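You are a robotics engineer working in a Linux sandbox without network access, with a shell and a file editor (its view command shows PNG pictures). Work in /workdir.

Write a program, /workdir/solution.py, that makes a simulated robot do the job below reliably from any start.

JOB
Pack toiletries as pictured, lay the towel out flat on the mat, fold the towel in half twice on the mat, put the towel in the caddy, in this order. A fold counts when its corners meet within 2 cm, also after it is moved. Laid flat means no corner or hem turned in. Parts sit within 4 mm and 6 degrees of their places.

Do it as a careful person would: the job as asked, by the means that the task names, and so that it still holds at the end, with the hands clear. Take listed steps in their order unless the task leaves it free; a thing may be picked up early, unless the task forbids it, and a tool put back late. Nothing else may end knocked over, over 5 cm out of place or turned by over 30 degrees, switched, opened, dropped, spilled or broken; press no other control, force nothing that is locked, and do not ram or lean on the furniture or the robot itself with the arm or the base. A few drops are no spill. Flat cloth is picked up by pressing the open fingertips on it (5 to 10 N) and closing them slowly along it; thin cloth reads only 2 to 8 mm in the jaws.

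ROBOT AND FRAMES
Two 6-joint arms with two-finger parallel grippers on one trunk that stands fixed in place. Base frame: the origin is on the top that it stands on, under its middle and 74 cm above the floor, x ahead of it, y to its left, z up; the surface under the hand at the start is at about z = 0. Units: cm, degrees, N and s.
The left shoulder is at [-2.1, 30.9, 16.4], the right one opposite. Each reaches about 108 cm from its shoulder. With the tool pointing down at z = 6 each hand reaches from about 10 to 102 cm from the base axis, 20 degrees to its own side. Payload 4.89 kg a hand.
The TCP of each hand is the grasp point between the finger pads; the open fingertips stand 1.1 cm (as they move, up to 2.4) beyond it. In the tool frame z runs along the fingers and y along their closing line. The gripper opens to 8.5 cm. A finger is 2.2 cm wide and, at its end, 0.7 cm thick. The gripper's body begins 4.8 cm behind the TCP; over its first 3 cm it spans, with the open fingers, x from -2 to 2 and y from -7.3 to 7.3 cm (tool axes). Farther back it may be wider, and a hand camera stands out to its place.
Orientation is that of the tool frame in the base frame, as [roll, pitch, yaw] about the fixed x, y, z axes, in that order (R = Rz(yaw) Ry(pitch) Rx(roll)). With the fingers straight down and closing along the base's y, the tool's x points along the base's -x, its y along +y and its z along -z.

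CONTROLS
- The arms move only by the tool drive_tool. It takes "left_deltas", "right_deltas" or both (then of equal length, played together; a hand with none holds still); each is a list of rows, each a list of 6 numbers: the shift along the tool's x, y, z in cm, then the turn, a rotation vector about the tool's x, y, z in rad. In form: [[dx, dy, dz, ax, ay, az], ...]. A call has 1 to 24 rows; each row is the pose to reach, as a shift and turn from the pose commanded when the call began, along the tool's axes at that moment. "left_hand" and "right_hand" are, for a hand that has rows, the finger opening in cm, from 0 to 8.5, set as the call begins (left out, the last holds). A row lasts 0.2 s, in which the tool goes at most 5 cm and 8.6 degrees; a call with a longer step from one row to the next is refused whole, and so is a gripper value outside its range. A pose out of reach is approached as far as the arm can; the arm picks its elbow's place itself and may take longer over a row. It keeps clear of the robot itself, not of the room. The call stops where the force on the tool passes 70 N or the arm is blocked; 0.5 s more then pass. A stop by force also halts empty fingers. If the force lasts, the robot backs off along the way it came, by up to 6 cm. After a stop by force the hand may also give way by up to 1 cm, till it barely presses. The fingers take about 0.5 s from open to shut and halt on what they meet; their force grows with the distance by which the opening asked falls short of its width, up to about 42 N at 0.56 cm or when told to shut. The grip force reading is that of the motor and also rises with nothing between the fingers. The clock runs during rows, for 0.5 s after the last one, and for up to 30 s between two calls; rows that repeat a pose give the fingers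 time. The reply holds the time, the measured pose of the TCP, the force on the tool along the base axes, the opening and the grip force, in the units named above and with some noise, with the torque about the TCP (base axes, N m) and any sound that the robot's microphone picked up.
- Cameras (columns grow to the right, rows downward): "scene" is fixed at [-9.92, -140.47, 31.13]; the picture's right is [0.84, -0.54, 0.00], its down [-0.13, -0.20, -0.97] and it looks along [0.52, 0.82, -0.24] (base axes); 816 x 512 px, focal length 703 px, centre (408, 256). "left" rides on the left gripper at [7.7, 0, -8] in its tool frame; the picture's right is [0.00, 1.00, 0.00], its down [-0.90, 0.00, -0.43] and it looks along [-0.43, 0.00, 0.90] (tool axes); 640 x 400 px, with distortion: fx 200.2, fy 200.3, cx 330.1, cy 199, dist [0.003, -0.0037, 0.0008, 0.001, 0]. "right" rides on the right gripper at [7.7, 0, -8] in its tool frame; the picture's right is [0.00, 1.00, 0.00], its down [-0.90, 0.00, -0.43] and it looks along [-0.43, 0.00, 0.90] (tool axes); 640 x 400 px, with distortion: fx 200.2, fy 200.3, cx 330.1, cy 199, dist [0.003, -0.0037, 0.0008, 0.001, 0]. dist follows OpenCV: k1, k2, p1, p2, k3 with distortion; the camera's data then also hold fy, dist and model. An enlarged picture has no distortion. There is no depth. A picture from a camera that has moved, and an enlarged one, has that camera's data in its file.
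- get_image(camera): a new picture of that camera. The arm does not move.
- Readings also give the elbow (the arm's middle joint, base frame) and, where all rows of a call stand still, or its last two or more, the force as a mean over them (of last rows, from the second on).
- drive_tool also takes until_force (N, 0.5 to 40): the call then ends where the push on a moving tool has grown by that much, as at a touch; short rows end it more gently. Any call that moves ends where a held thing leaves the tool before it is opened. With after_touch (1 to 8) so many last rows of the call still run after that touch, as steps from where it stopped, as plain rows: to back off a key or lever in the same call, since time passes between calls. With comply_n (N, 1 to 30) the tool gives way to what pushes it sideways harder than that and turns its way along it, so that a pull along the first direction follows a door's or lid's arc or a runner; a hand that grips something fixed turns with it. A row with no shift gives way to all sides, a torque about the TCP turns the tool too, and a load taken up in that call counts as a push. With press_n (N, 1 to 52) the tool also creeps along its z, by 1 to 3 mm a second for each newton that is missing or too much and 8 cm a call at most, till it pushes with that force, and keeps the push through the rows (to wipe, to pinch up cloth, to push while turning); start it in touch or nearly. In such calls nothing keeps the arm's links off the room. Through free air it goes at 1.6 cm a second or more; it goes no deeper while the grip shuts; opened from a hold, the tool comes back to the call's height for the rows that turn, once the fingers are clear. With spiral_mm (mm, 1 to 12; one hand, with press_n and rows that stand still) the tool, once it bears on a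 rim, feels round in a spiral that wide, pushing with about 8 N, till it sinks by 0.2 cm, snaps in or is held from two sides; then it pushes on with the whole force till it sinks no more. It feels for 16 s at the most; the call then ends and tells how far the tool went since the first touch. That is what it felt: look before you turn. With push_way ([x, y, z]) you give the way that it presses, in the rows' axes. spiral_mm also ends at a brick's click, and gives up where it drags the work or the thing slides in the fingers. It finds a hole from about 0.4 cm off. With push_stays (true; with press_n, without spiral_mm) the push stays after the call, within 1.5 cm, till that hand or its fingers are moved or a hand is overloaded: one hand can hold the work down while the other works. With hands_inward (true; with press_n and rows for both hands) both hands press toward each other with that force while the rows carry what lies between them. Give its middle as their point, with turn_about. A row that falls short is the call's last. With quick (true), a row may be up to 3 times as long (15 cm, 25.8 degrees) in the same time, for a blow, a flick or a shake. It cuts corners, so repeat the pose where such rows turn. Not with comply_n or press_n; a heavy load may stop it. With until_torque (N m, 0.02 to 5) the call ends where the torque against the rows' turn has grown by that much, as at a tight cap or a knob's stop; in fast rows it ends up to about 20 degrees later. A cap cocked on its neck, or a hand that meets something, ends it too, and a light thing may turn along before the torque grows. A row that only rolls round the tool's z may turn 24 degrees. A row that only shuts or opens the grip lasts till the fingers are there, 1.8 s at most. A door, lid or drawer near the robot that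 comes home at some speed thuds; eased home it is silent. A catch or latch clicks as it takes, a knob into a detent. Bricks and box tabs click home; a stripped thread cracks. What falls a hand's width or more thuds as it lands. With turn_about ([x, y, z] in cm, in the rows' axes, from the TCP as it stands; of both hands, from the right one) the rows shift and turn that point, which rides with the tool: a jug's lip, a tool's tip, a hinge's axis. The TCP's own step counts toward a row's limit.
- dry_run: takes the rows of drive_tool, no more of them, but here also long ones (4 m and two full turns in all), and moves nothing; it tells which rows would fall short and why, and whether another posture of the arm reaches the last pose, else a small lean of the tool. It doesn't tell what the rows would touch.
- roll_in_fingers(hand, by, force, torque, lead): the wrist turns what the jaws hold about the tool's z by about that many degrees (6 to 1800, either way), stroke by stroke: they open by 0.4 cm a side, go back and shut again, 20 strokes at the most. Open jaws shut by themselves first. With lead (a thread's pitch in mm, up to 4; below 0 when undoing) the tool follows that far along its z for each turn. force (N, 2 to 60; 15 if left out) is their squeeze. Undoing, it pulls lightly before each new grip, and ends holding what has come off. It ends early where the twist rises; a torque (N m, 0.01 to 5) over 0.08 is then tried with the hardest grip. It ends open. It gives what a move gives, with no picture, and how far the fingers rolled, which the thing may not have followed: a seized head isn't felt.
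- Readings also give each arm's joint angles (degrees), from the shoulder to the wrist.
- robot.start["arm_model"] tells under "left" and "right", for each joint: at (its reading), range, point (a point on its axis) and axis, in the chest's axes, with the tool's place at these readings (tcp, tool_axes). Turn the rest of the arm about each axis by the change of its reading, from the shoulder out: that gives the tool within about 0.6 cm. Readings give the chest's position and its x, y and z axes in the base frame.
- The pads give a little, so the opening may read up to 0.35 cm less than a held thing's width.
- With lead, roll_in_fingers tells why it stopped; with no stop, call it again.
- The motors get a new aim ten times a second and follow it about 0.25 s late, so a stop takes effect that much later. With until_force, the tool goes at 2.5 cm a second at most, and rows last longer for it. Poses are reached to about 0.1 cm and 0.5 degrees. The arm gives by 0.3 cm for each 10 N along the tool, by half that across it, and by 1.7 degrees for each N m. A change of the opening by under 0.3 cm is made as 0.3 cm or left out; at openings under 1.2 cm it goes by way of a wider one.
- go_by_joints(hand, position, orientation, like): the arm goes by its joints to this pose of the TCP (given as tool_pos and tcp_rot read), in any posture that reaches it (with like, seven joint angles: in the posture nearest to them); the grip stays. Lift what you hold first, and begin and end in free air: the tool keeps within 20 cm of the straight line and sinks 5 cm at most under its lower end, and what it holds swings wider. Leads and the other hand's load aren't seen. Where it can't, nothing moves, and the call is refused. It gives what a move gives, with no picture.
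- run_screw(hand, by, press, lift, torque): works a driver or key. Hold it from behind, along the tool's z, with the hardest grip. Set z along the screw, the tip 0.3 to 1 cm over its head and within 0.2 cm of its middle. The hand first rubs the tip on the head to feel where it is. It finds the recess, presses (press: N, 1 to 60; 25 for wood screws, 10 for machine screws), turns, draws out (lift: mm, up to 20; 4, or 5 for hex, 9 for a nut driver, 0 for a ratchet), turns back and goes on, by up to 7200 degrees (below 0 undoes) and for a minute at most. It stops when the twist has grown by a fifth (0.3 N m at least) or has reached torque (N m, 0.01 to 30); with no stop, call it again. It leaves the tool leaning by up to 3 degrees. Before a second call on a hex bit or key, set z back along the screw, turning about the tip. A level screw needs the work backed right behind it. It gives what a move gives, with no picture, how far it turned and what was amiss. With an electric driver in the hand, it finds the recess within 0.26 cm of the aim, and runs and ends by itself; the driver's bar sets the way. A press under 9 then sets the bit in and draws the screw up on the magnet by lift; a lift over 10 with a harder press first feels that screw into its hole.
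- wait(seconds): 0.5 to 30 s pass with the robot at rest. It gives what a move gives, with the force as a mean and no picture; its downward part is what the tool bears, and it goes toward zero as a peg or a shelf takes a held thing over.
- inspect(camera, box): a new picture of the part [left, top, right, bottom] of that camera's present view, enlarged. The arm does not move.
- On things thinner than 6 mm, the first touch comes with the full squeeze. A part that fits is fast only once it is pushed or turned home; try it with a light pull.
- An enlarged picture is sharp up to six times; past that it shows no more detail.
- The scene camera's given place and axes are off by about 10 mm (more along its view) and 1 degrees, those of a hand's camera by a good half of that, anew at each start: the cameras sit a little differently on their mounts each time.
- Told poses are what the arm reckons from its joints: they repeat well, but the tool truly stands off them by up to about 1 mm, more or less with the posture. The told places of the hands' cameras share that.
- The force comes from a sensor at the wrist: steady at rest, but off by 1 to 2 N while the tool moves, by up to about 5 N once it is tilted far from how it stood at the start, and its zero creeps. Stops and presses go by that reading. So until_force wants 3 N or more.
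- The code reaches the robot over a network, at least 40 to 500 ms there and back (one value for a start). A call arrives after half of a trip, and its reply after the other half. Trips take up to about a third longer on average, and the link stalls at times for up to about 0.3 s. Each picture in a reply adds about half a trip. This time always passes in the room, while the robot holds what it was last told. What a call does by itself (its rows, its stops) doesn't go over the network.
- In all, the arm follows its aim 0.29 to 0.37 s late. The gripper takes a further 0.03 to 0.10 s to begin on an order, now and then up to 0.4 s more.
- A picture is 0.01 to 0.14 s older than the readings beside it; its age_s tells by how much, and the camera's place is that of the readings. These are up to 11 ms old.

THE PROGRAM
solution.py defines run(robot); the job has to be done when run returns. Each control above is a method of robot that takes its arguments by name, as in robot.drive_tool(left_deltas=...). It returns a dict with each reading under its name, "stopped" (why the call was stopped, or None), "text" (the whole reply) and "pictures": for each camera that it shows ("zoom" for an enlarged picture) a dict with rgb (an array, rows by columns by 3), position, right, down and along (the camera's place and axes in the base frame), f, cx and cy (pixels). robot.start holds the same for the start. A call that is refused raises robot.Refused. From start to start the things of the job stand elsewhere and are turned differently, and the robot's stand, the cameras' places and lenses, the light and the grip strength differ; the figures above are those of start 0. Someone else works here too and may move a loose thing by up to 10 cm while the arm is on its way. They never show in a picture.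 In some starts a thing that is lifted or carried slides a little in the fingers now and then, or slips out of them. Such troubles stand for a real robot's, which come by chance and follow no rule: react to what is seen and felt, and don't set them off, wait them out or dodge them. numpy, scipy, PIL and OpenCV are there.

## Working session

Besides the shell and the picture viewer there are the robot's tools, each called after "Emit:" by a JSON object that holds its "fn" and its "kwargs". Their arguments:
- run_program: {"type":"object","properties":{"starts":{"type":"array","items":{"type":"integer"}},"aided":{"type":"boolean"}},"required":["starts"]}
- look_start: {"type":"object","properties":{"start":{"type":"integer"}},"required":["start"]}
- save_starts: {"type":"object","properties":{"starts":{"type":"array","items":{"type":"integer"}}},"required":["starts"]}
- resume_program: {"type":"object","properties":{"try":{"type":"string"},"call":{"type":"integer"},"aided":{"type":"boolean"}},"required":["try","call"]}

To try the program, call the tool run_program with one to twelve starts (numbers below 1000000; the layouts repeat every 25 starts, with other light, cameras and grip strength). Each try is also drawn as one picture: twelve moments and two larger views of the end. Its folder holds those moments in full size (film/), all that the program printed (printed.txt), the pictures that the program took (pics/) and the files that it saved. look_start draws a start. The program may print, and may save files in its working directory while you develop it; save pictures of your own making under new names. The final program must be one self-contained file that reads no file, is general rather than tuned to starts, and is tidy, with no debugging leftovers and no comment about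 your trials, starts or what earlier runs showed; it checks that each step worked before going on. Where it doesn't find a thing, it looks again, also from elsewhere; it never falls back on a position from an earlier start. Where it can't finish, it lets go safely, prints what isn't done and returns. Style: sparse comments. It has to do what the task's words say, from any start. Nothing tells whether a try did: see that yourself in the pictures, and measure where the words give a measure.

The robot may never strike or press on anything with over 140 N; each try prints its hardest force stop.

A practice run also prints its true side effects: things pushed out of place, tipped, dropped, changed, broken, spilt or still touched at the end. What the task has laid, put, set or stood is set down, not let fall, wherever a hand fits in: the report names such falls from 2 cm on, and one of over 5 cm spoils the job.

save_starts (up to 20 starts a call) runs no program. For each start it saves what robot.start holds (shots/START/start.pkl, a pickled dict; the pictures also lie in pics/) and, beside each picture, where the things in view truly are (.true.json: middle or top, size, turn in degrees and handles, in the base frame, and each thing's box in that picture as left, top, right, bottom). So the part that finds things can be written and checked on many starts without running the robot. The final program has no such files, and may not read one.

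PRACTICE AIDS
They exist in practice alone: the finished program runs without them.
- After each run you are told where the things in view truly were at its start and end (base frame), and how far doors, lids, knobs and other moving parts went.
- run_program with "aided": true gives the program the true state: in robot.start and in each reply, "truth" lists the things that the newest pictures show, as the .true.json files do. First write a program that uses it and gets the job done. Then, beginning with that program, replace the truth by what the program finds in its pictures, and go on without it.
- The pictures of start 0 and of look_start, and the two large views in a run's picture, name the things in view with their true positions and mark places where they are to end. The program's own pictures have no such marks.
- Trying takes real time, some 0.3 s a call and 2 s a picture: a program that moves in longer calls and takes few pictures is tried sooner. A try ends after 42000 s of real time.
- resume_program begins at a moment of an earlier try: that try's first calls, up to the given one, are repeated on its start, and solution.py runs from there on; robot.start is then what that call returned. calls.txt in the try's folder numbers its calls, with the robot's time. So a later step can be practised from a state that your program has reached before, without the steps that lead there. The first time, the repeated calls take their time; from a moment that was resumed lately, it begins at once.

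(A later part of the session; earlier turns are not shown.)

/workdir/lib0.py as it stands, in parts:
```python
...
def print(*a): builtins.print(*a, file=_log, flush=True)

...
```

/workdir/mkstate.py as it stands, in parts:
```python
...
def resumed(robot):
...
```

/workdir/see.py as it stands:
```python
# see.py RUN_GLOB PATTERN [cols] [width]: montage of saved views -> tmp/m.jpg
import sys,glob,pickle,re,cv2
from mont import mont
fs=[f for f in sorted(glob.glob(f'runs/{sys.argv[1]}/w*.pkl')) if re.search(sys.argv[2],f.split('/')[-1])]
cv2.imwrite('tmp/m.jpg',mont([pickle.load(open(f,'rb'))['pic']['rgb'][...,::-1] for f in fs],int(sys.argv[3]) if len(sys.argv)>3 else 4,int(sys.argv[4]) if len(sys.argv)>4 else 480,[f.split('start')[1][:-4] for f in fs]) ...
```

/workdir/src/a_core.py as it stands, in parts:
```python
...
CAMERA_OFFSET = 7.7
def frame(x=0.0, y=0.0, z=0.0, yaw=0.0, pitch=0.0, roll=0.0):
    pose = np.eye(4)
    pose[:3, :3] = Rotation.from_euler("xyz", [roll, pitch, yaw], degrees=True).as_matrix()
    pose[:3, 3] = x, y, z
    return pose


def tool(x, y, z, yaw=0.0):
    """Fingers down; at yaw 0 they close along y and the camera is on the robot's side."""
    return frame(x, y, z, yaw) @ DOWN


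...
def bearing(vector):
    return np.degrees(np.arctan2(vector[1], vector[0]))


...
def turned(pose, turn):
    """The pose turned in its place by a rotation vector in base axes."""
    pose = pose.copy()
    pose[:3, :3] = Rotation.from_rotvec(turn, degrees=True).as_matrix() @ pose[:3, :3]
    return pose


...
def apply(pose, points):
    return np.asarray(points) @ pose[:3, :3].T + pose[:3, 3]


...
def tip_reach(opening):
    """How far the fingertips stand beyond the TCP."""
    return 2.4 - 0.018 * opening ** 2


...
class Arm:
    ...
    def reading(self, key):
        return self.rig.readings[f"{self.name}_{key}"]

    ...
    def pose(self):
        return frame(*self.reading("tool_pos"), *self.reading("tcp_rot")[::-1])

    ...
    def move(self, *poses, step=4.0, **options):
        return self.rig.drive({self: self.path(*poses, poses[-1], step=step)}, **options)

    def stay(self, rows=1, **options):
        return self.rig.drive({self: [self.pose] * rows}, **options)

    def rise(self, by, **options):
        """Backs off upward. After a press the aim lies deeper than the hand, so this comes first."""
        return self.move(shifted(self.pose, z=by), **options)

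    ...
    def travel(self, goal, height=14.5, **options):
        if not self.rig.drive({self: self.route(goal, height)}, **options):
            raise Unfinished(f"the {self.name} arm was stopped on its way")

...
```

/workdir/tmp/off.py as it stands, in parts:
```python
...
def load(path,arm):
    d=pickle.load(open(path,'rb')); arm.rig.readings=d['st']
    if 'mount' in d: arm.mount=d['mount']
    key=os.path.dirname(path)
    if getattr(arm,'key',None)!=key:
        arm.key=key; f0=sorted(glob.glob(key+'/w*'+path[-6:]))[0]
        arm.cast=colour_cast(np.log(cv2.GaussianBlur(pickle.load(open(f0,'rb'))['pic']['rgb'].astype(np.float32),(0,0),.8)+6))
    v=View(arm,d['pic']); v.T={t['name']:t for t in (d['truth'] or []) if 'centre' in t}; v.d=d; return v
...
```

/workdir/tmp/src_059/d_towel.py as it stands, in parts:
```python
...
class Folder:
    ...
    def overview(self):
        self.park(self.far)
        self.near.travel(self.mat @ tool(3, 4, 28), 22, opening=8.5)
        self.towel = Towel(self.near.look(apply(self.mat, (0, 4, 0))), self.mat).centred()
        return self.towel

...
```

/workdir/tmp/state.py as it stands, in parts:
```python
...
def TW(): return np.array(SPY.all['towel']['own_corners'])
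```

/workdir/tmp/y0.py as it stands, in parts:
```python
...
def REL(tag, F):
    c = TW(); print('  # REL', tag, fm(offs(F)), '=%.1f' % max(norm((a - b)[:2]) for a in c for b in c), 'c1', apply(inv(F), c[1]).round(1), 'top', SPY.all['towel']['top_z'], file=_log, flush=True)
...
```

```bash
cd /workdir && cat src/d_towel.py
```

```text
# ---------------------------------------------------------------- the towel

CORNERS = np.array([(-1, 1), (-1, -1), (1, -1), (1, 1)])


class Towel:
    """The towel as one picture shows it. Places are (x, y) in a frame that lies on the table."""

    def __init__(self, view, base, level=0.5):
        self.view, self.base, self.level = view, base, level
        self.area = self.patch()
        contours, _ = cv2.findContours(self.area, cv2.RETR_EXTERNAL, cv2.CHAIN_APPROX_NONE)
        expect(contours)
        self.pixels = np.vstack(contours)[:, 0]

    def patch(self):
        """The teal stripes and the white between them, which is brighter and warmer than the mat."""
        view = self.view
        teal = view.mask(TEAL) & view.silhouette([block(56, 90, 0, 0)], frame(30.5, self.base[1, 3] + 8))
        away = cv2.distanceTransform(1 - teal, cv2.DIST_L2, 3)
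        whiteness = cv2.GaussianBlur(view.log @ np.float32([2, 1, -2]), (0, 0), 0.8)
        plain = view.neutral & (view.hand == 0) & (away > 3)
        expect((plain & (away < 12)).sum() > 100)
        bright = np.percentile(whiteness[plain & (away < 12)], 85)
        dark = np.percentile(whiteness[plain & (away < 70)], 25)
        white = view.neutral & (whiteness > bright - np.clip(0.55 * (bright - dark), 0.3, 0.7))
        blend = (away < 5) & (abs(wrap(view.hue - TEAL.hue)) < TEAL.spread) & (view.saturation > 0.28)
        mask = cv2.morphologyEx(teal | (white | blend) & (view.hand == 0), cv2.MORPH_CLOSE, np.ones((7, 7)))
        count, labels = cv2.connectedComponents(cv2.morphologyEx(mask, cv2.MORPH_OPEN, np.ones((3, 3))))
        shares = np.bincount(labels[teal > 0], minlength=count)
        return ((labels > 0) & (shares[labels] > 0.1 * teal.sum())).astype(np.uint8)

    def centred(self):
        """The same in the towel's own frame, at the height that its folds give it."""
        _, sides, yaw = cv2.minAreaRect(self.outline().astype(np.float32))
        self.base = self.base @ frame(yaw=wrap(yaw + 90 * np.argmin(sides), 180))
        self.level = (0.5, 1.0, 1.8)[self.folds]
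        corners = self.corners
        self.base = self.base @ frame(*corners.mean(0), 0, bearing(CORNERS[:, 1] @ corners) - 90)
        return self

    def is_cut_off(self):
        return self.area.sum() > self.area[1:-1, 1:-1].sum()

    def outline(self, level=None):
        return apply(inv(self.base), self.view.ground(self.pixels, level or self.level))[:, :2]

    def corner(self, ahead, left):
        points = self.outline()
        return points[np.argmax(points @ (ahead, left))]

    @property
    def corners(self):
        return np.array([self.corner(*signs) for signs in CORNERS])

    @property
    def ends(self):
        return norm(self.corners[[0, 1]] - self.corners[[3, 2]], axis=1)

    @property
    def edges(self):
        return norm(self.corners[[0, 3]] - self.corners[[1, 2]], axis=1)

    @property
    def folds(self):
        return 0 if self.ends.max() > 20 else 1 if self.edges.max() > 35 else 2

    def span(self, signs, axis, level):
        """From a corner along an axis to the crease, just inside the towel's edge."""
        inward = (self.corner(*signs) - self.outline(level)) * signs
        return inward[abs(inward[:, 1 - axis] - 4) < 2, axis].max(initial=0)

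    def from_above(self, image):
        """The image around the towel, a millimetre to the pixel; rows run along y."""
        grid = np.meshgrid(np.arange(-20, 20, 0.1), np.arange(-28, 28, 0.1), [self.level], indexing="ij")
        return self.view.sample(image, apply(self.base, np.stack(grid, -1)[:, :, 0]))

    def bare_end(self):
        """Folded twice: how much of the lower half's white end shows beyond the upper half's teal one."""
        white, teal = (self.from_above(mask)[160:240].argmax(1)
                       for mask in (self.area, self.area & self.view.mask(TEAL)))
        return np.percentile(teal - white, 90) / 10

    def is_smooth(self):
        """The stripes' edges run straight across, unless a hem is turned in."""
        inner = cv2.erode(self.from_above(self.area), np.ones((31, 31))) > 0
        stripes = self.from_above(self.view.log[..., 1] - self.view.log[..., 0])
        across, along = np.abs(np.gradient(cv2.GaussianBlur(stripes, (0, 0), 1.5)))
        edges = inner & (np.hypot(across, along) > 0.04)
        note("jog", 100 * (edges & (across > along)).sum() / (1 + edges.sum()))
        return (edges & (across > along)).sum() < 0.02 * edges.sum()


def arc(start, end, height):
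    """Points along a half ellipse."""
    angles = np.linspace(0, np.pi, 21)[1:, None]
    return start + np.subtract(end, start) * (1 - np.cos(angles)) / 2 + np.sin(angles) * (0, 0, height)


def lower_tip(base, x, z, lean, opening=1.5):
    """A hand that leans out along a frame's x, its lower fingertip at this place in the frame."""
    return base @ frame(x, 0, z, 0, lean) @ tool(-opening / 2, 0, tip_reach(opening), -90)


class Folder:
    """Lays the towel on the mat, folds it twice and puts it in the caddy.

    Points are those of the fingertips, in the frame that the towel had at the last overview.
    """

    def __init__(self, rig, packer):
        self.rig, self.packer = rig, packer
        self.mat = self.towel = self.near = self.far = None

    def run(self):
        self.find_mat()
        for turn in range(14):
            try:
                if self.advance(self.overview(), turn):
                    return
            except Setback:
                note("SETBACK", where())
                self.let_go()
        raise Unfinished("the towel would not lie as it should")

    def advance(self, towel, turn):
        """Takes the step that the towel's state calls for; tells whether it is in the caddy."""
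        ends, edges = towel.ends, towel.edges
        note("sides", ends, edges, inv(self.mat) @ towel.base)
        if towel.folds == 0:
            note("STAGE flat")
            if self.slide_to(3, 1.8, 3):
                pass
            elif ends.min() > 26.3 and edges.min() > 42.3 and towel.is_smooth():
                self.fold_once()
            else:
                self.smooth()
        elif towel.folds == 1:
            note("STAGE once")
            if self.slide_to(-1.5, 3.5, 5):
                pass
            elif not towel.is_smooth():
                self.turn_hem_out(towel.corners, 3 * (turn % 2))
            elif ends.max() < 15 and edges.max() < 46.3:
                self.fold_twice()
            else:
                raise Unfinished("the corners of the first fold don't meet")
        else:
            note("STAGE twice", towel.bare_end())
            if towel.bare_end() > 2.5:
                self.turn_end_out(towel.corner(-1, -1))
            elif ends.max() < 17 and edges.max() < 25:
                return self.stow()
            else:
                raise Unfinished("the corners of the second fold don't meet")
        return False

    # finding

    def find_mat(self):
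        """Finds the mat with the right hand's camera and calibrates the left hand's camera on it."""
        left, right = self.rig.left, self.rig.right
        for y in (min(self.packer.caddy[1, 3] + 55, 5), -30, 0, -55):
            right.travel(tool(40, y, 32), 22, opening=8.5)
            views = [right.look()]
            for rough, sighting in views[0].candidates(MAT):
                pose = fit([sighting], nearest_turn(rough @ frame(yaw=90), 0), ON_LEVEL)
                if sighting.agreement(pose) > 0.8 and sighting.misfit(pose) < 2:
                    self.mat = pose
            if self.mat is not None:
                break
        else:
            raise Unfinished("the mat was not found")
        y = self.mat[1, 3]
        note("mat", self.mat)
        self.park(right)
        for pose in (tool(42, y + 20, 16, -90), tool(41, y + 4, 26), tool(42, y + 2, 22, 70)):
            left.travel(pose, 26)
            views.append(left.look())
        found, gap = calibrate(left, views, {MAT: self.mat})
        note("left calibrated", gap, found[MAT], spot(left.mount), turn_between(np.eye(4), left.mount))
        self.near, self.far = (left, right) if y > 2 else (right, left)

    def park(self, arm):
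        y = self.mat[1, 3]
        arm.travel(tool(36, max(y + 50, 45), 32) if arm.side > 0 else tool(40, min(y - 45, -45), 28), 26)

    def overview(self):
        self.park(self.far)
        middle = self.mat @ frame(0, 4)
        for _ in range(3):
            self.near.travel(tool(np.clip(middle[0, 3] + 3, 33, 45), middle[1, 3], 28), 22, opening=8.5)
            self.towel = Towel(self.near.look(spot(middle)), self.mat).centred()
            if not self.towel.is_cut_off():
                break
            middle = self.towel.base
        return self.towel

    def look(self, arm):
        return Towel(arm.look(), self.towel.base, self.towel.level)

    def look_closely(self, arm, signs):
        """A corner's place as seen from where the hand is; it must lie where the overview showed it."""
        corner = self.look(arm).corner(*signs)
        note("closely", corner, corner - self.towel.corner(*signs))
        expect(norm(corner - self.towel.corner(*signs)) < 1.5)
        return corner

    # moving

    def tips(self, arm, point, turn, opening):
        """With a turn of 90 the jaws close along x and the camera is on the outer side."""
        return arm.within_reach(self.towel.base @ tool(*point, -turn * arm.side)) @ frame(z=-tip_reach(opening))

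    def approach(self, points, turn, opening):
        for arm in (self.near, self.far):
            if arm in points:
                arm.travel(self.tips(arm, points[arm], turn, opening), 22, opening=opening)

    def move(self, ways, turn, opening, step=4.0):
        """Moves the fingertips of each hand through its points, all hands together."""
        poses = {arm: [self.tips(arm, point, turn, opening) for point in way] for arm, way in ways.items()}
        paths = {arm: arm.path(*way, way[-1], step=step) for arm, way in poses.items()}
        expect(self.rig.drive(paths, opening=opening or None))

    def touch(self, places, level, turn, opening):
        self.move({arm: [(*place, level + 4), (*place, level + 1.2)] for arm, place in places.items()}, turn, opening, 3)
        for arm in places:
            arm.move(shifted(arm.pose, z=-3), step=0.4, until_force=3.5)

    def lift(self, arms, by):
        return self.rig.drive({arm: arm.path(*[shifted(arm.pose, z=by)] * 2) for arm in arms})

    def pinch(self, places, layers, turn, opening):
        """Presses the open fingertips on the cloth and closes them along it."""
        self.touch(places, 0.5 * layers, turn, opening)
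        self.rig.drive({arm: [arm.pose] * 2 for arm in places}, opening=0, press_n=7)
        self.lift(places, 0.6)
        expect(all(arm.opening > 0.29 * layers for arm in places))

    def let_go(self):
        arms = (self.near, self.far)
        self.rig.drive({arm: [arm.pose] for arm in arms}, opening=4.5)
        self.lift(arms, 4)

    # laying out

    def slide_to(self, ahead, slack, skew):
        """Unless the towel lies about there on the mat, both hands draw it there."""
        goal = self.mat @ frame(ahead, 0.5)
        if apart(goal, self.towel.base) < slack and abs(heading(goal) - heading(self.towel.base)) < skew:
            return False
        self.draw({self.rig.left: (0, 7), self.rig.right: (0, -19.5)}, goal, 90)
        return True

    def draw(self, places, goal, turn):
        """Slides the towel to the goal under fingertips that press on it."""
        shift = goal @ inv(self.towel.base)
        self.approach({arm: (*place, 7) for arm, place in places.items()}, turn, 7.5)
        self.touch(places, self.towel.level, turn, 7.5)
        self.rig.drive({arm: arm.path(*[shift @ arm.pose] * 2, step=1.2) for arm in places}, press_n=5)
        self.lift(places, 5)

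    def smooth(self):
        """Strokes from the middle out past the corners, just above the cloth."""
        arms = (self.near, self.far)
        self.approach({arm: (0, 11 * arm.side, 6) for arm in arms}, 0, 1.5)
        for ahead in (-1, 1):
            stroke = np.array([(3, 11, 4), (3, 11, 0.9), (14, 22, 0.9), (14, 22, 4)])
            self.move({arm: stroke * (ahead * arm.side, arm.side, 1) for arm in arms}, 0, 1.5, 1.5)

    # folding

    def fold_once(self):
        """Both hands bring the far corners onto the near ones, a little to the right of them:
        the second fold shifts the inner layers back."""
        towel, arms = self.towel, (self.near, self.far)
        self.approach({arm: (*towel.corner(1, arm.side) - (6, 7 * arm.side), 5) for arm in arms}, 90, 4.8)
        grips = {arm: self.look_closely(arm, (1, arm.side)) - (2.75, 2.4 * arm.side) for arm in arms}
        self.pinch(grips, 1, 90, 4.8)
        holds = {self.rig.left: (6.3, -3.25), self.rig.right: (7.05, 1.3)}

        def aim(arm, hand):
            held = self.look(arm)
            corner, span = held.corner(-1, arm.side), held.span((-1, arm.side), 0, 1.2)
            note("WIDTH", arm.name[0], hand - corner, span)
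            goal = corner + holds[arm]
            return corner, goal + (0.6 * (hand[0] - 2 * (span - 13.5) - goal[0]), 0)

        ends = {arm: towel.corner(-1, arm.side) + holds[arm] + (2, 0) for arm in arms}
        corners = self.bring_over(grips, ends, aim, 90, (0.8, 3.1, 6))
        self.let_go()
        self.turn_hem_out([corners[self.rig.left], corners[self.rig.right]])

    def fold_twice(self):
        """One hand brings the left end onto the right one."""
        towel, arm = self.towel, self.near
        self.approach({arm: (*towel.corner(-1, 1) + (7, -4.2), 6)}, 0, 5)
        grip = self.look_closely(arm, (-1, 1)) + (6.9, -4.1)
        self.pinch({arm: grip}, 2, 0, 5)

        def aim(arm, hand):
            held = self.look(arm)
            corner, span = held.corner(-1, -1), held.span((-1, -1), 1, 1.6)
            note("WIDTH", hand - corner, span)
            goal = corner + (7.3, 8.8)
            return corner, goal + (0, 0.5 * (hand[1] - 2 * (span - 23.05) - goal[1]))

        corners = self.bring_over({arm: grip}, {arm: towel.corner(-1, -1) + (7.3, 11)}, aim, 0, (1.2, 5.1, 9))
        self.let_go()
        self.turn_end_out(corners[arm])

    def bring_over(self, grips, ends, aim, turn, heights):
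        """Swings the held edge over and swings again till the crease lies right.

        aim tells, for a hand at a place, the corner that it goes to and where the hand should be.
        """
        low, high, bow = heights
        ways = {arm: arc((*grips[arm], low), (*end, high), bow) for arm, end in ends.items()}
        self.move(ways, turn, 0)
        for _ in range(3):
            aims = {arm: aim(arm, way[-1, :2]) for arm, way in ways.items()}
            shifts = {arm: np.append(aims[arm][1] - way[-1, :2], 0) for arm, way in ways.items()}
            error = max(map(norm, shifts.values()))
            if error > 5:
                break
            back = 7 if error > 0.35 else 1
            self.move({arm: [*way[:-back - 1:-1], *way[-back:] + shifts[arm]] for arm, way in ways.items()}, turn, 0)
            ways = {arm: way + shifts[arm] for arm, way in ways.items()}
            if back == 1:
                break
        return {arm: corner for arm, (corner, _) in aims.items()}

    def turn_hem_out(self, corners, inset=0):
        """A hem that was pinched from above falls back on the fold; the fingers catch its edge and lift it over."""
        stroke = [(11.3, 7), (11.3, 2.3), (10.3, 1.5), (6.8, 1.5), (5.5, 2.4), (4, 2.9), (0.5, 2.9), (0.5, 6)]
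        starts = {self.rig.left: corners[0] - (0, 7.7 + inset), self.rig.right: corners[1] + (0, 6.5 + inset)}
        self.rake({arm: [(x + ahead, y, z) for ahead, z in stroke] for arm, (x, y) in starts.items()}, 0, 8)

    def turn_end_out(self, corner):
        stroke = [(17, 8), (15.5, 3), (9, 2.8), (6.5, 3.8), (3, 4), (3, 8)]
        self.rake({self.near: [(*corner + (6.5, left), z) for left, z in stroke]}, 90, 5.5)

    def rake(self, ways, turn, opening):
        if any(arm.pose[2, 3] > 16 for arm in ways):
            self.approach({arm: way[0] for arm, way in ways.items()}, turn, opening)
        self.move({arm: way[:1] for arm, way in ways.items()}, turn, opening)
        self.move(ways, turn, opening, 0.9)

    # stowing

    def stow(self):
        self.scoop(self.present())
        self.lay_in()
        arm = self.rig.right
        arm.travel(self.packer.caddy @ tool(-2, -1, 16.4, -90), opening=8.5)
        arm.look()
        note("STAGE stowed")
        return True

    def present(self):
        """Draws the towel to where both hands get at its open end. Returns a frame there, x pointing outward."""
        arm = self.rig.right
        goal = frame(36, max(self.mat[1, 3] - 10, -25), 0, 55) @ frame(y=11)
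        self.park(self.rig.left)
        self.draw({arm: (0, 0)}, goal, -90)
        arm.travel(goal @ tool(0, -4, 20, -90))
        towel = Towel(arm.look(), goal).centred()
        note("STAGE presented", inv(goal) @ towel.base, towel.corners, towel.bare_end())
        expect(apart(towel.base, goal) < 3)
        return towel.base @ frame(0, towel.corners[1:3, 1].mean(), 0, -90)

    def scoop(self, end):
        """The left hand bunches the open end into an arch, and the right one gets a finger under it."""
        arm, helper = self.rig.right, self.rig.left
        arm.travel(lower_tip(end, 3.5, 2, 62, 5.5), 10, opening=5.5)
        stops = [end @ frame(-5.5, 0, z, 0, -25) @ tool(0, 0, tip_reach(8)) for z in (6.5, 3.5, 0.3)]
        helper.travel(stops[0], 20, opening=8)
        helper.move(stops[1])
        helper.move(stops[2], step=0.4, until_force=3.5)
        helper.stay(2, opening=4.4, press_n=6)
        arm.move(lower_tip(end, 1, 1, 62, 5.5))
        arm.move(lower_tip(end, -3, 1, 62, 5.5), step=0.5)
        helper.stay(2, opening=8, press_n=5)
        helper.move(helper.pose @ frame(z=-6))
        self.park(helper)
        for opening in (5.5, 4, 2.5, 0):
            arm.move(lower_tip(end, -3, 1.2, 50, max(opening, 1.5)), opening=opening)
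        note("STAGE scooped", arm.opening)
        expect(arm.move(lower_tip(end, -6, 10, 35), lower_tip(end, -16, 26, 20), step=2))

    def lay_in(self):
        """Lands the hanging crease at the bay's near wall and draws the open end out to the divider."""
        arm, packer = self.rig.right, self.packer

        def over_bay(*place):
            return lower_tip(packer.caddy @ frame(y=1), *place)

        for _ in range(3):
            arm.travel(over_bay(-8, 26, 20))
            moved = packer.follow_caddy(arm.look())
            note("STAGE hang", moved, packer.caddy)
            if moved < 1:
                break
        way = [(-12.5, 24, 20), (-12.5, 19, 20), (-3.5, 13, 30), (1.4, 7, 40), (2.9, 3.1, 42)]
        expect(arm.move(*(over_bay(*place) for place in way), step=1.2))
        arm.move(over_bay(*way[-1], 4.5), opening=4.5)
        arm.move(over_bay(8.5, 6, 42, 4.5), step=0.6)
```

```bash
cd /workdir && cat xb.sh build.sh && cat tmp/y0.py && echo ------- && cat tmp/y1.py && echo ------ && cat tmp/y1_land.py
```

```text
#!/bin/bash
cd /workdir; ./build.sh "tmp/state.py tmp/y0.py tmp/y1.py"
#!/bin/bash
# build.sh [extra.py]: dev build;  build.sh final: without notes and harness
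cd /workdir
if [ "$1" = final ]; then cat src/[a-e]_*.py | grep -v '^ *note(' > solution.py; else cat src/[a-e]_*.py src/z_dev.py $1 > solution.py; fi
python3 -m py_compile solution.py; python3 -m pyflakes solution.py 2>/dev/null
def SCENE(at, size=22):
    global _SP
    if '_SP' not in globals(): _SP = SPY.get_image(camera='scene')['pictures']['scene']
    p = _SP
    d = np.array(at) - p['position']; z = d @ p['along']
    u, v = p['cx'] + p['f'] * (d @ p['right']) / z, p['cy'] + p['f'] * (d @ p['down']) / z
    H, W = p['rgb'].shape[:2]; w = min(W / 2, size * p['f'] / z); h = w * H / W
    u = np.clip(u, w, W - w); v = np.clip(v, h, H - h)
    r = SPY.inspect(camera='scene', box=[int(u - w), int(v - h), int(u + w), int(v + h)])
    pickle.dump(dict(pic=r['pictures']['zoom']), open(f'w{SPY.n:03d}_scene.pkl', 'wb'))
def JAW(arm):
    r = SPY.inspect(camera=arm.name, box=[170, 110, 490, 310]); p = dict(r['pictures']['zoom'])
    pickle.dump(dict(pic=p), open(f'w{SPY.n:03d}_jaw.pkl', 'wb'))
def offs(F):
    c = apply(inv(F @ frame(yaw=90)), TW()); return (c - c[1])[[0, 2, 3], :2]
fm = lambda a: ''.join('(%.1f %.1f)' % tuple(v) for v in a)
def REL(tag, F):
    c = TW(); print('  # REL', tag, fm(offs(F)), '=%.1f' % max(norm((a - b)[:2]) for a in c for b in c), 'c1', apply(inv(F), c[1]).round(1), 'top', SPY.all['towel']['top_z'], file=_log, flush=True)
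def xscoop(f, end, inset=5, shut=4, depth=3, pick=50, z=0.9, pics=False, enter=62):
    arm, helper = f.rig.right, f.rig.left; REL('before', end)
    arm.travel(lower_tip(end, 3.5, 2, enter, 5.5), 10, opening=5.5)
    stops = [end @ frame(-inset, 0, h, 0, -25) @ tool(0, 0, tip_reach(8)) for h in (6.5, 3.5, 0.3)]
    helper.travel(stops[0], 20, opening=8); helper.move(stops[1]); helper.move(stops[2], step=0.4, until_force=3.5)
    helper.stay(2, opening=shut, press_n=6)
    arm.move(lower_tip(end, 1, z, enter, 5.5)); pics and JAW(arm)
    arm.move(lower_tip(end, -depth, z, enter, 5.5), step=0.5); pics and JAW(arm)
    helper.stay(2, opening=8, press_n=5); helper.move(helper.pose @ frame(z=-6)); f.park(helper)
    for o in (5.5, 4, 2.5, 0): arm.move(lower_tip(end, -depth, 1.2, pick, max(o, 1.5)), opening=o)
    REL(f'shut {arm.opening}', end); pics and JAW(arm)
    arm.move(lower_tip(end, -6, 10, 35), lower_tip(end, -16, 26, 20), step=2)
-------
def WIDE(arm):
    r = SPY.inspect(camera=arm.name, box=[150, 90, 470, 290]); p = dict(r['pictures']['zoom']); p['rgb'] = np.rot90(p['rgb'], -1).copy()
    pickle.dump(dict(pic=p), open(f'w{SPY.n:03d}_jaw.pkl', 'wb'))
def dev_run(robot):
    f = resumed(robot); arm, helper = f.rig.right, f.rig.left; f.overview()
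    end = f.present(); REL('before', end)
    arm.travel(lower_tip(end @ frame(y=-9), 6, 3, 62, 8.5), 10, opening=8.5)
    for k, (inset, o0, shut, lift) in enumerate(((12, 8, 3.4, 8), (12, 7, 2.8, 8), (12, 8, 2.8, 8), (14, 8, 2.8, 8), (10, 8, 2.8, 8), (12, 8, 2.2, 8))):
        P = lambda h, o=o0: end @ frame(-inset, 0, h) @ tool(0, 0, tip_reach(o))
        if k == 0: helper.travel(P(6.5), 20, opening=8)
        helper.move(P(5), P(3.5), opening=o0); helper.move(P(0.3), step=0.4, until_force=3.5)
        helper.stay(2, opening=shut, press_n=6); low = helper.pose
        helper.rise(lift, step=1)
        WIDE(arm); REL(f'up {inset} {o0} {shut} o{helper.opening} g{helper.reading("grip_force")} z {TW()[:, 2]}', end)
        helper.move(low, step=0.7)
        helper.stay(2, opening=o0, press_n=5); helper.rise(3); REL('back', end)
------
PATHS = dict(
 A=[(-12.5, 24, 20), (-12.5, 19, 20), (-3.5, 13, 30), (1.4, 7, 40), (2.9, 3.1, 42)],
 B=[(-14.5, 24, 20), (-14.5, 19.5, 20), (-4, 15.5, 30), (3, 10, 40), (6, 6, 42), (2.9, 3.1, 42)],
 C=[(-14.5, 24, 20), (-14.5, 19.5, 20), (-5, 15, 30), (1, 9.5, 40), (3.2, 5, 42), (2.9, 3.1, 42)])
def dev_run(robot):
    f = resumed(robot); arm = f.rig.right; f.overview()
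    xscoop(f, f.present(), pics=True)
    C = f.packer.caddy @ frame(y=1); B = lambda *p: lower_tip(C, *p)
    arm.travel(B(-8, 26, 20)); pick = 50
    for k, name in enumerate('BCABCA'):
        way = PATHS[name]
        for p in way:
            arm.move(B(*p), step=1.2)
            if k == 0: SCENE(apply(C, (-4, 0, 8)), 19)
        arm.move(B(*way[-1], 4.5), opening=4.5); arm.stay(2)
        REL(f'p{pick} {name}', C); o = offs(C)
        pick = 22 if o[2, 1] - o[1, 1] > -0.2 else 42
        if k == 5: break
        for op in (4.5, 2.5, 0): arm.move(B(2.9, 3.1, pick, max(op, 1.5)), opening=op)
        note('REL grip', arm.opening)
        arm.move(B(0, 12, 30), B(-10, 25, 20), step=2)
    arm.move(B(8.5, 6, 42, 4.5), step=0.6); REL('end', C)
```

```bash
cd /workdir && cat tmp/x13.py; echo -----; sed -n '/def stow/,$p' tmp/src_059/d_towel.py; echo ----; head -c 1500 tmp/state.py; echo; tail -30 tmp/state.py | cut -c1-250; cat s2.py; ls tries 2>/dev/null | tail -5; ls
```

```text
def stow(self):
    dx, dy, o = 4.8, 5.8, 7; press = (4, 7, 11)[start_id(SPY) % 3]; REL(f'before {press}', False)
    arm = self.rig.right
    self.park(self.rig.left)
    self.approach({arm: (*self.towel.corner(-1, -1) + (7, 6), 7)}, 0, o)
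    x, y = self.look_closely(arm, (-1, -1)) + (dx, dy)
    self.touch({arm: (x, y)}, 2, 0, o); h = spot(arm.pose) - TW()[1]
    arm.stay(2, opening=0, press_n=press); self.lift([arm], 0.6); REL(f'pinched {arm.opening} at {h[:2].round(1)}', False)
    self.move({arm: [(x, y + 1, 6), (x, y + 12, 22)]}, 0, 0, 2.5)
    arm.travel(tool(40, self.packer.caddy[1, 3] + 22, 24))
    self.packer.follow_caddy(arm.look()); REL(f'hang {arm.opening}', False)
    B = lambda x, z, lean: self.packer.caddy @ frame(x, 6.2 - dx, z, -5, lean) @ tool(0, 0, tip_reach(0), -90)
    arm.travel(B(1, 21, -20), 24)
    expect(arm.move(B(1.8, 19, -25), B(1.8, 15.5, -25), B(-1.2, 12, -25), B(-8, 8.5, 35), B(-9.5, 6.5, 40), B(-7.5, 3.7, 25), B(-6.7, 2.7, 5), step=1.2))
    arm.stay(2, opening=8.5); arm.rise(6)
    pat(self, -8, 0.5, 5, 5)
    arm.travel(self.packer.caddy @ tool(-4, -1, 16.4, -90), opening=8.5)
    arm.look(); REL('end')
    return True
Folder.stow = stow
-----
    def stow(self):
        """Carries the towel by its open end and lays it, crease first, along the caddy's bay."""
        arm = self.rig.right
        self.park(self.rig.left)
        self.approach({arm: (*self.towel.corner(-1, -1) + (7, 6), 7)}, 0, 7)
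        x, y = self.look_closely(arm, (-1, -1)) + (4.8, 5.8)
        self.pinch({arm: (x, y)}, 4, 0, 7)
        self.move({arm: [(x, y + 1, 6), (x, y + 12, 22)]}, 0, 0, 2.5)
        arm.travel(tool(40, self.packer.caddy[1, 3] + 22, 24))
        self.packer.follow_caddy(arm.look())
        note("STAGE hang")
        way = [arm.within_reach(self.packer.caddy @ frame(x, 0.9, z, -3, lean) @ tool(0, 0, 0, -90)) @ frame(z=-tip_reach(0))
               for x, z, lean in ((1, 21, -20), (1.8, 19, -23), (1.8, 15.5, -23), (-1.2, 12, -14), (-7.3, 8.2, 30),
                                  (-8.8, 5.8, 32), (-7.3, 3.5, 25), (-6.5, 2.7, 5))]
        arm.travel(way[0], 24)
        expect(arm.move(*way, step=1.2))
        arm.stay(2, opening=8.5)
        arm.rise(6)
        hump = arm.within_reach(self.packer.caddy @ tool(-7.8, 0.5, 0)) @ frame(z=-tip_reach(5))
        arm.move(shifted(hump, z=6), opening=5)
        arm.move(shifted(hump, z=0.5), step=0.5, until_force=5)
        arm.travel(self.packer.caddy @ tool(-4, -1, 16.4, -90), opening=8.5)
        arm.look()
        note("STAGE stowed")
        return True


----

def resumed(robot):
    S = {383.8: [[([[1.0, 0.0002, -0.00261, -0.24405], [-0.00019, 0.99999, 0.00434, -0.17], [0.00261, -0.00434, 0.99999, -0.07196], [0.0, 0.0, 0.0, 1.0]], [0.03173351287841797, 0.0, -0.008877038955688477]), ([[0.99998, 1e-05, -0.00655, 0.84888], [2e-05, 0.99999, 0.00408, -0.00343], [0.00655, -0.00408, 0.99997, 0.89629], [0.0, 0.0, 0.0, 1.0]], [0.04722881317138672, 0.0, -0.0169525146484375])], [26.84, -92.17, 0.0, 174.6], [38.56, -32.96, 0.0, 0.1]], 404.0: [[([[0.99997, -0.00281, 0.00676, -0.48554], [0.00287, 0.99996, -0.00873, 0.1494], [-0.00674, 0.00875, 0.99994, -1.21403], [0.0, 0.0, 0.0, 1.0]], [0.05531787872314453, 0.0, -0.01949787139892578]), ([[0.99996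, 0.00265, -0.00849, -0.0451], [-0.00267, 0.99999, -0.00317, -0.36295], [0.00849, 0.00319, 0.99996, -0.42147], [0.0, 0.0, 0.0, 1.0]], [0.042043447494506836, 0.0, -0.007175445556640625])], [35.22, -51.19, 0.0, 177.84], [38.52, 7.07, 0.0, -0.19]], 386.7: [[([[0.99993, 0.01081, 0.00506, -0.22056], [-0.01083, 0.99993, 0.00387, 0.53352], [-0.00502, -0.00392, 0.99998, -0.19623], [0.0, 0.0, 0.0, 1.0]], [0.09280896186828613, 0.0, -0.09609723091125488]), ([[0.99994, 0.0084, 0.00668, -0.54485], [-0.00837, 0.99996, -0.00358, -0.55275], [-0.00671, 0.00352, 0.99997, -0.46679], [0.0, 0.0, 0.0, 1.0]], [0.08578276634216309, 0.0, -0.045446157455444336])], [36.43, -37.05, 0.0, 177.38], [38.54, 21.99, 0.0, 0.17]]}
    arms, caddy, mat = S[min(S, key=lambda t: abs(t - robot.start['time_s']))]
    rig = Rig(robot)
    for 

def resumed(robot):
    S = {383.8: [[([[1.0, 0.0002, -0.00261, -0.24405], [-0.00019, 0.99999, 0.00434, -0.17], [0.00261, -0.00434, 0.99999, -0.07196], [0.0, 0.0, 0.0, 1.0]], [0.03173351287841797, 0.0, -0.008877038955688477]), ([[0.99998, 1e-05, -0.00655, 0.84888], [2e-
    arms, caddy, mat = S[min(S, key=lambda t: abs(t - robot.start['time_s']))]
    rig = Rig(robot)
    for arm, (m, c) in zip((rig.left, rig.right), arms): arm.mount, arm.cast = np.array(m), c and np.float32(c)
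    p = Packer(rig.right); p.caddy = nearest_turn(frame(*caddy), 0)
    f = Folder(rig, p); f.mat = frame(*mat)
    f.near, f.far = (rig.left, rig.right) if f.mat[1, 3] > 2 else (rig.right, rig.left)
    f.find_mat = lambda: None
    return f
def TW(): return np.array(SPY.all['towel']['own_corners'])
# s2.py RUN: offsets (c0)(c2)(c3) from c1 in the towel's own axes (x toward fold-1 crease, y toward fold-2 crease)
import sys,glob,re,ast,numpy as np
f=lambda v:'(%.1f %.1f)'%tuple(v[:2])
def rot(e,a): a=np.radians(a); return e[:,:2]@np.array([[np.cos(a),-np.sin(a)],[np.sin(a),np.cos(a)]])
for d in sorted(glob.glob('runs/%s_*'%sys.argv[1]),key=lambda s:int(s.split('start')[1].split('_')[0])):
    out=[d.split('start')[1]+':']; prev=None; c=None; cad=None
    for l in open(d+'/log.txt'):
        m=re.match(r'(\d+) ',l)
        if m: n=m.group(1)
        if l.startswith('      = towel'): c=np.array(ast.literal_eval(l[l.index('[['):l.index(']]')+2])); top=l[l.index(']]')+2:].split()[0]
        if l.startswith('      = caddy ['): cad=ast.literal_eval(l[l.index('['):l.index(']')+1])
        s=None
        if c is not None:
            if '# STAGE once' in l: s=f'once {f(c[3]-c[0])}{f(c[2]-c[1])}'
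            m=re.search('# STAGE (twice|stowed)',l)
            if m:
                e=rot(c-c[1],dict(twice=0,stowed=90)[m.group(1)])
                s=('twice' if 'twice' in l else 'END')+f' {f(e[0])}{f(e[2])}{f(e[3])} ={max(np.linalg.norm((a-b)[:2]) for a in c for b in c):.1f} t{top}'
                if 'stowed' in l: s+=' c1'+f(c[1]-cad)
        elif re.search('STAGE (once|twice|stowed)',l): s=l.split()[2]
        if '# STAGE flat' in l: out.append('f')
        if s and s!=prev: out.append(f'@{n} '+s); prev=s
        elif s: out.append('.')
        if re.search(r'^\d+ pinch',l) and "'press_n'" in l: out.append('p'+re.search(r' o=(\S+)',l).group(1))
        if 'STAGE scooped' in l: out.append('s'+l.split()[3])
        if 'SETBACK' in l: out.append(f'SB@{n}:'+l.split()[2].split(':')[0])
        if 'UNFINISHED' in l or 'Error' in l: out.append(l.strip()[:70])
        if 'STOP' in l and 'touch' not in l: out.append(f'STOP@{n}')
        if 'out of reach' in l: out.append(f'REACH@{n}')
        if '# TAG' in l: out.append(l.split('TAG')[1].strip())
    print(*out)
__pycache__
build.sh
crop.py
ed.py
ends.py
exp1.py
f1.py
f2.py
last.sh
lg.sh
lib0.py
mkstate.py
mont.py
pics
rl.sh
runs
s2.py
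see.py
shots
sm.sh
solution.py
src
st.py
start0
sv.sh
tab.py
tab2.py
tmp
tr.py
tv.py
xb.sh
```

```bash
cd /workdir && cat sv.sh rl.sh lg.sh; grep -n "take_mat" -A14 tmp/x12.py | head -50; python3 - <<'E'
import pickle,glob
f=sorted(glob.glob('runs/064*/w*overview*.pkl'))[0]
d=pickle.load(open(f,'rb'))
print([t for t in d['truth'] if t['name']=='towel'])
E
```

```text
#!/bin/bash
cd /workdir; python3 see.py $(ls runs | tail -1) "${1:-.}" ${2:-3} ${3:-500}
#!/bin/bash
cd /workdir; for d in $(ls -d runs/* | tail -${1:-1}); do echo $d; grep -E "REL|STOP|Error|Setback" $d/log.txt | grep -v touch | sed 's/  # REL //' | cut -c1-230; done
#!/bin/bash
# lg.sh RUN FROM TO : compact log between call numbers
awk -v a=$2 -v b=$3 '/^[0-9]+ /{n=$1} /^w[0-9]+/{n=substr($1,2,3)+0} n>=a&&n<=b' runs/$1/log.txt | sed -E "s/\[.head pan[^]]*\].\]//; s/'(right|left)_hand'/h/; s/'until_force'/uf/; s/'press_n'/pn/; s/stopped in row//; s/ +/ /g; s/, /,/g; s/-?180\.0,-?0\.[01],//; s/-?179\.[89],-?0\.[01],//" | cut -c1-${4:-200}
34:def take_mat(f, dx=6.8, dy=5.8, o=7, turn=0):
35-    arm = f.rig.right
36-    f.overview(); REL('before', False)
37-    f.approach({arm: (*f.towel.corner(-1, -1) + (8, 6), 7)}, turn, o)
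38-    x, y = f.look_closely(arm, (-1, -1)) + (dx, dy)
39-    f.pinch({arm: (x, y)}, 4, turn, o); REL(f'pinched {arm.opening}', False)
40-    f.move({arm: [(x, y + 1, 6), (x, y + 12, 22)]}, turn, 0, 2.5)
41-    my = f.mat[1, 3]; f.packer.caddy = frame(40, my - 5, -0.2)
42-    B = lambda x, z, lean: f.packer.caddy @ frame(x, -1, z, 0, lean) @ tool(0, 0, tip_reach(0), turn - 90)
43-    arm.travel(B(1, 20, 0), 20)
44-    f.rig.left.travel(turned(tool(33, my + 19, 10, -90), (-45, 0, 0)), 24, opening=8.5)
45-    return arm, B, lambda z=5: SIDE(f, apply(f.packer.caddy, (-4, 6, z)), 15)
46-def fold2_setup(f, dx=6.9, dy=4.1, o=5):
47-    f.near, f.far = f.rig.left, f.rig.right; arm = f.near; f.overview(); towel = f.towel
48-    obs = f.far
[{'name': 'towel', 'centre': [35.9, -41.8, 1.4], 'corners': [[28.6, -31.4, 1.5], [29.7, -52.8, 1.0], [43.3, -53.1, 1.5], [41.5, -31.4, 1.5]], 'top_z': 3.4, 'own_corners': [[30.2, -51.8, 2.2], [30.1, -52.3, 0.4], [29.7, -52.8, 1.0], [30.4, -52.9, 1.6]], 'lies_open': 0.28}]
```

```bash
cd /workdir && grep -n "def SIDE" -A6 tmp/x12.py; cat >> tmp/y0.py <<'E'
def SIDE(arm, at, size=16):
    x, y, z = apply(inv(arm.pose @ frame(CAMERA_OFFSET, 0, -8, pitch=-25.6)), at)
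    u, v, w = 330 + 200 * y / z, 199 - 200 * x / z, min(200 * size / z, 318); h = w * 400 / 640
    u = np.clip(u, w, 640 - w); v = np.clip(v, h, 400 - h)
    r = SPY.inspect(camera=arm.name, box=[int(u - w), int(v - h), int(u + w), int(v + h)])
    pickle.dump(dict(pic=dict(r['pictures']['zoom'])), open(f'w{SPY.n:03d}_side.pkl', 'wb'))
def endframe():
    t = SPY.all['towel']; k = np.array(t['corners'])[:, :2]; c = TW()[:, :2].mean(0)
    k = k[np.argsort(norm(k - c, axis=1))]
    mid = k[:2].mean(0); return frame(*mid, 0, bearing(mid - k[2:].mean(0)))
E
cat > tmp/y1.py <<'E'
def dev_run(robot):
    f = resumed(robot); arm, helper = f.rig.right, f.rig.left; f.overview()
    my = f.mat[1, 3]; C = frame(42, my - 3, -0.2)
    helper.travel(turned(tool(38, my + 20, 10, -90), (-50, 0, 0)), 24, opening=8.5)
    for k, (inset, o0, shut) in enumerate(((5, 8, 2.8), (5, 8, 2.8), (7, 8, 2.8))):
        end = endframe(); REL('before', end)
        P = lambda h, x=0: end @ frame(-inset + x, 0, h) @ tool(0, 0, tip_reach(o0))
        arm.travel(P(6), 10, opening=o0); arm.move(P(3.5)); arm.move(P(0.3), step=0.4, until_force=3.5)
        arm.stay(2, opening=shut, press_n=6); low = arm.pose[2, 3]
        arm.rise(0.6); arm.move(P(6, -1), P(19, -7), step=2)
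        B = lambda x, z, lean=0: C @ frame(x, 0, z, 0, lean) @ tool(0, 0, 0)
        arm.travel(B(-6, 20), 20)
        S = lambda: k != 1 and SIDE(helper, apply(C, (-4, 6, 8)), 17)
        S(); REL(f'up {inset} {o0} {shut} o{arm.opening} g{arm.reading("grip_force")} z {TW()[:, 2]}', C)
        arm.move(B(-6, 17), B(-1, 12), step=1.2); S()
        arm.move(B(6.5 - inset, 7), step=1.2); arm.move(B(6.5 - inset, low + 0.2), step=0.7); S()
        arm.stay(2, opening=o0, press_n=5); arm.rise(3); REL('back', C); S()
E
./xb.sh
```

```text
26:def SIDE(f, at, size=16, arm=None):
27-    arm = arm or f.rig.left
28-    x, y, z = apply(inv(arm.pose @ frame(CAMERA_OFFSET, 0, -8, pitch=-25.6)), at)
29-    w = size * 200 / z; h = w * 400 / 640
30-    u, v = np.clip(330 + 200 * y / z, w, 640 - w), np.clip(199 - 200 * x / z, h, 400 - h)
31-    r = SPY.inspect(camera=arm.name, box=[int(u - w), int(v - h), int(u + w), int(v + h)])
32-    p = dict(r['pictures']['zoom']); p['rgb'] = p['rgb'][::-1, ::-1].copy()
```

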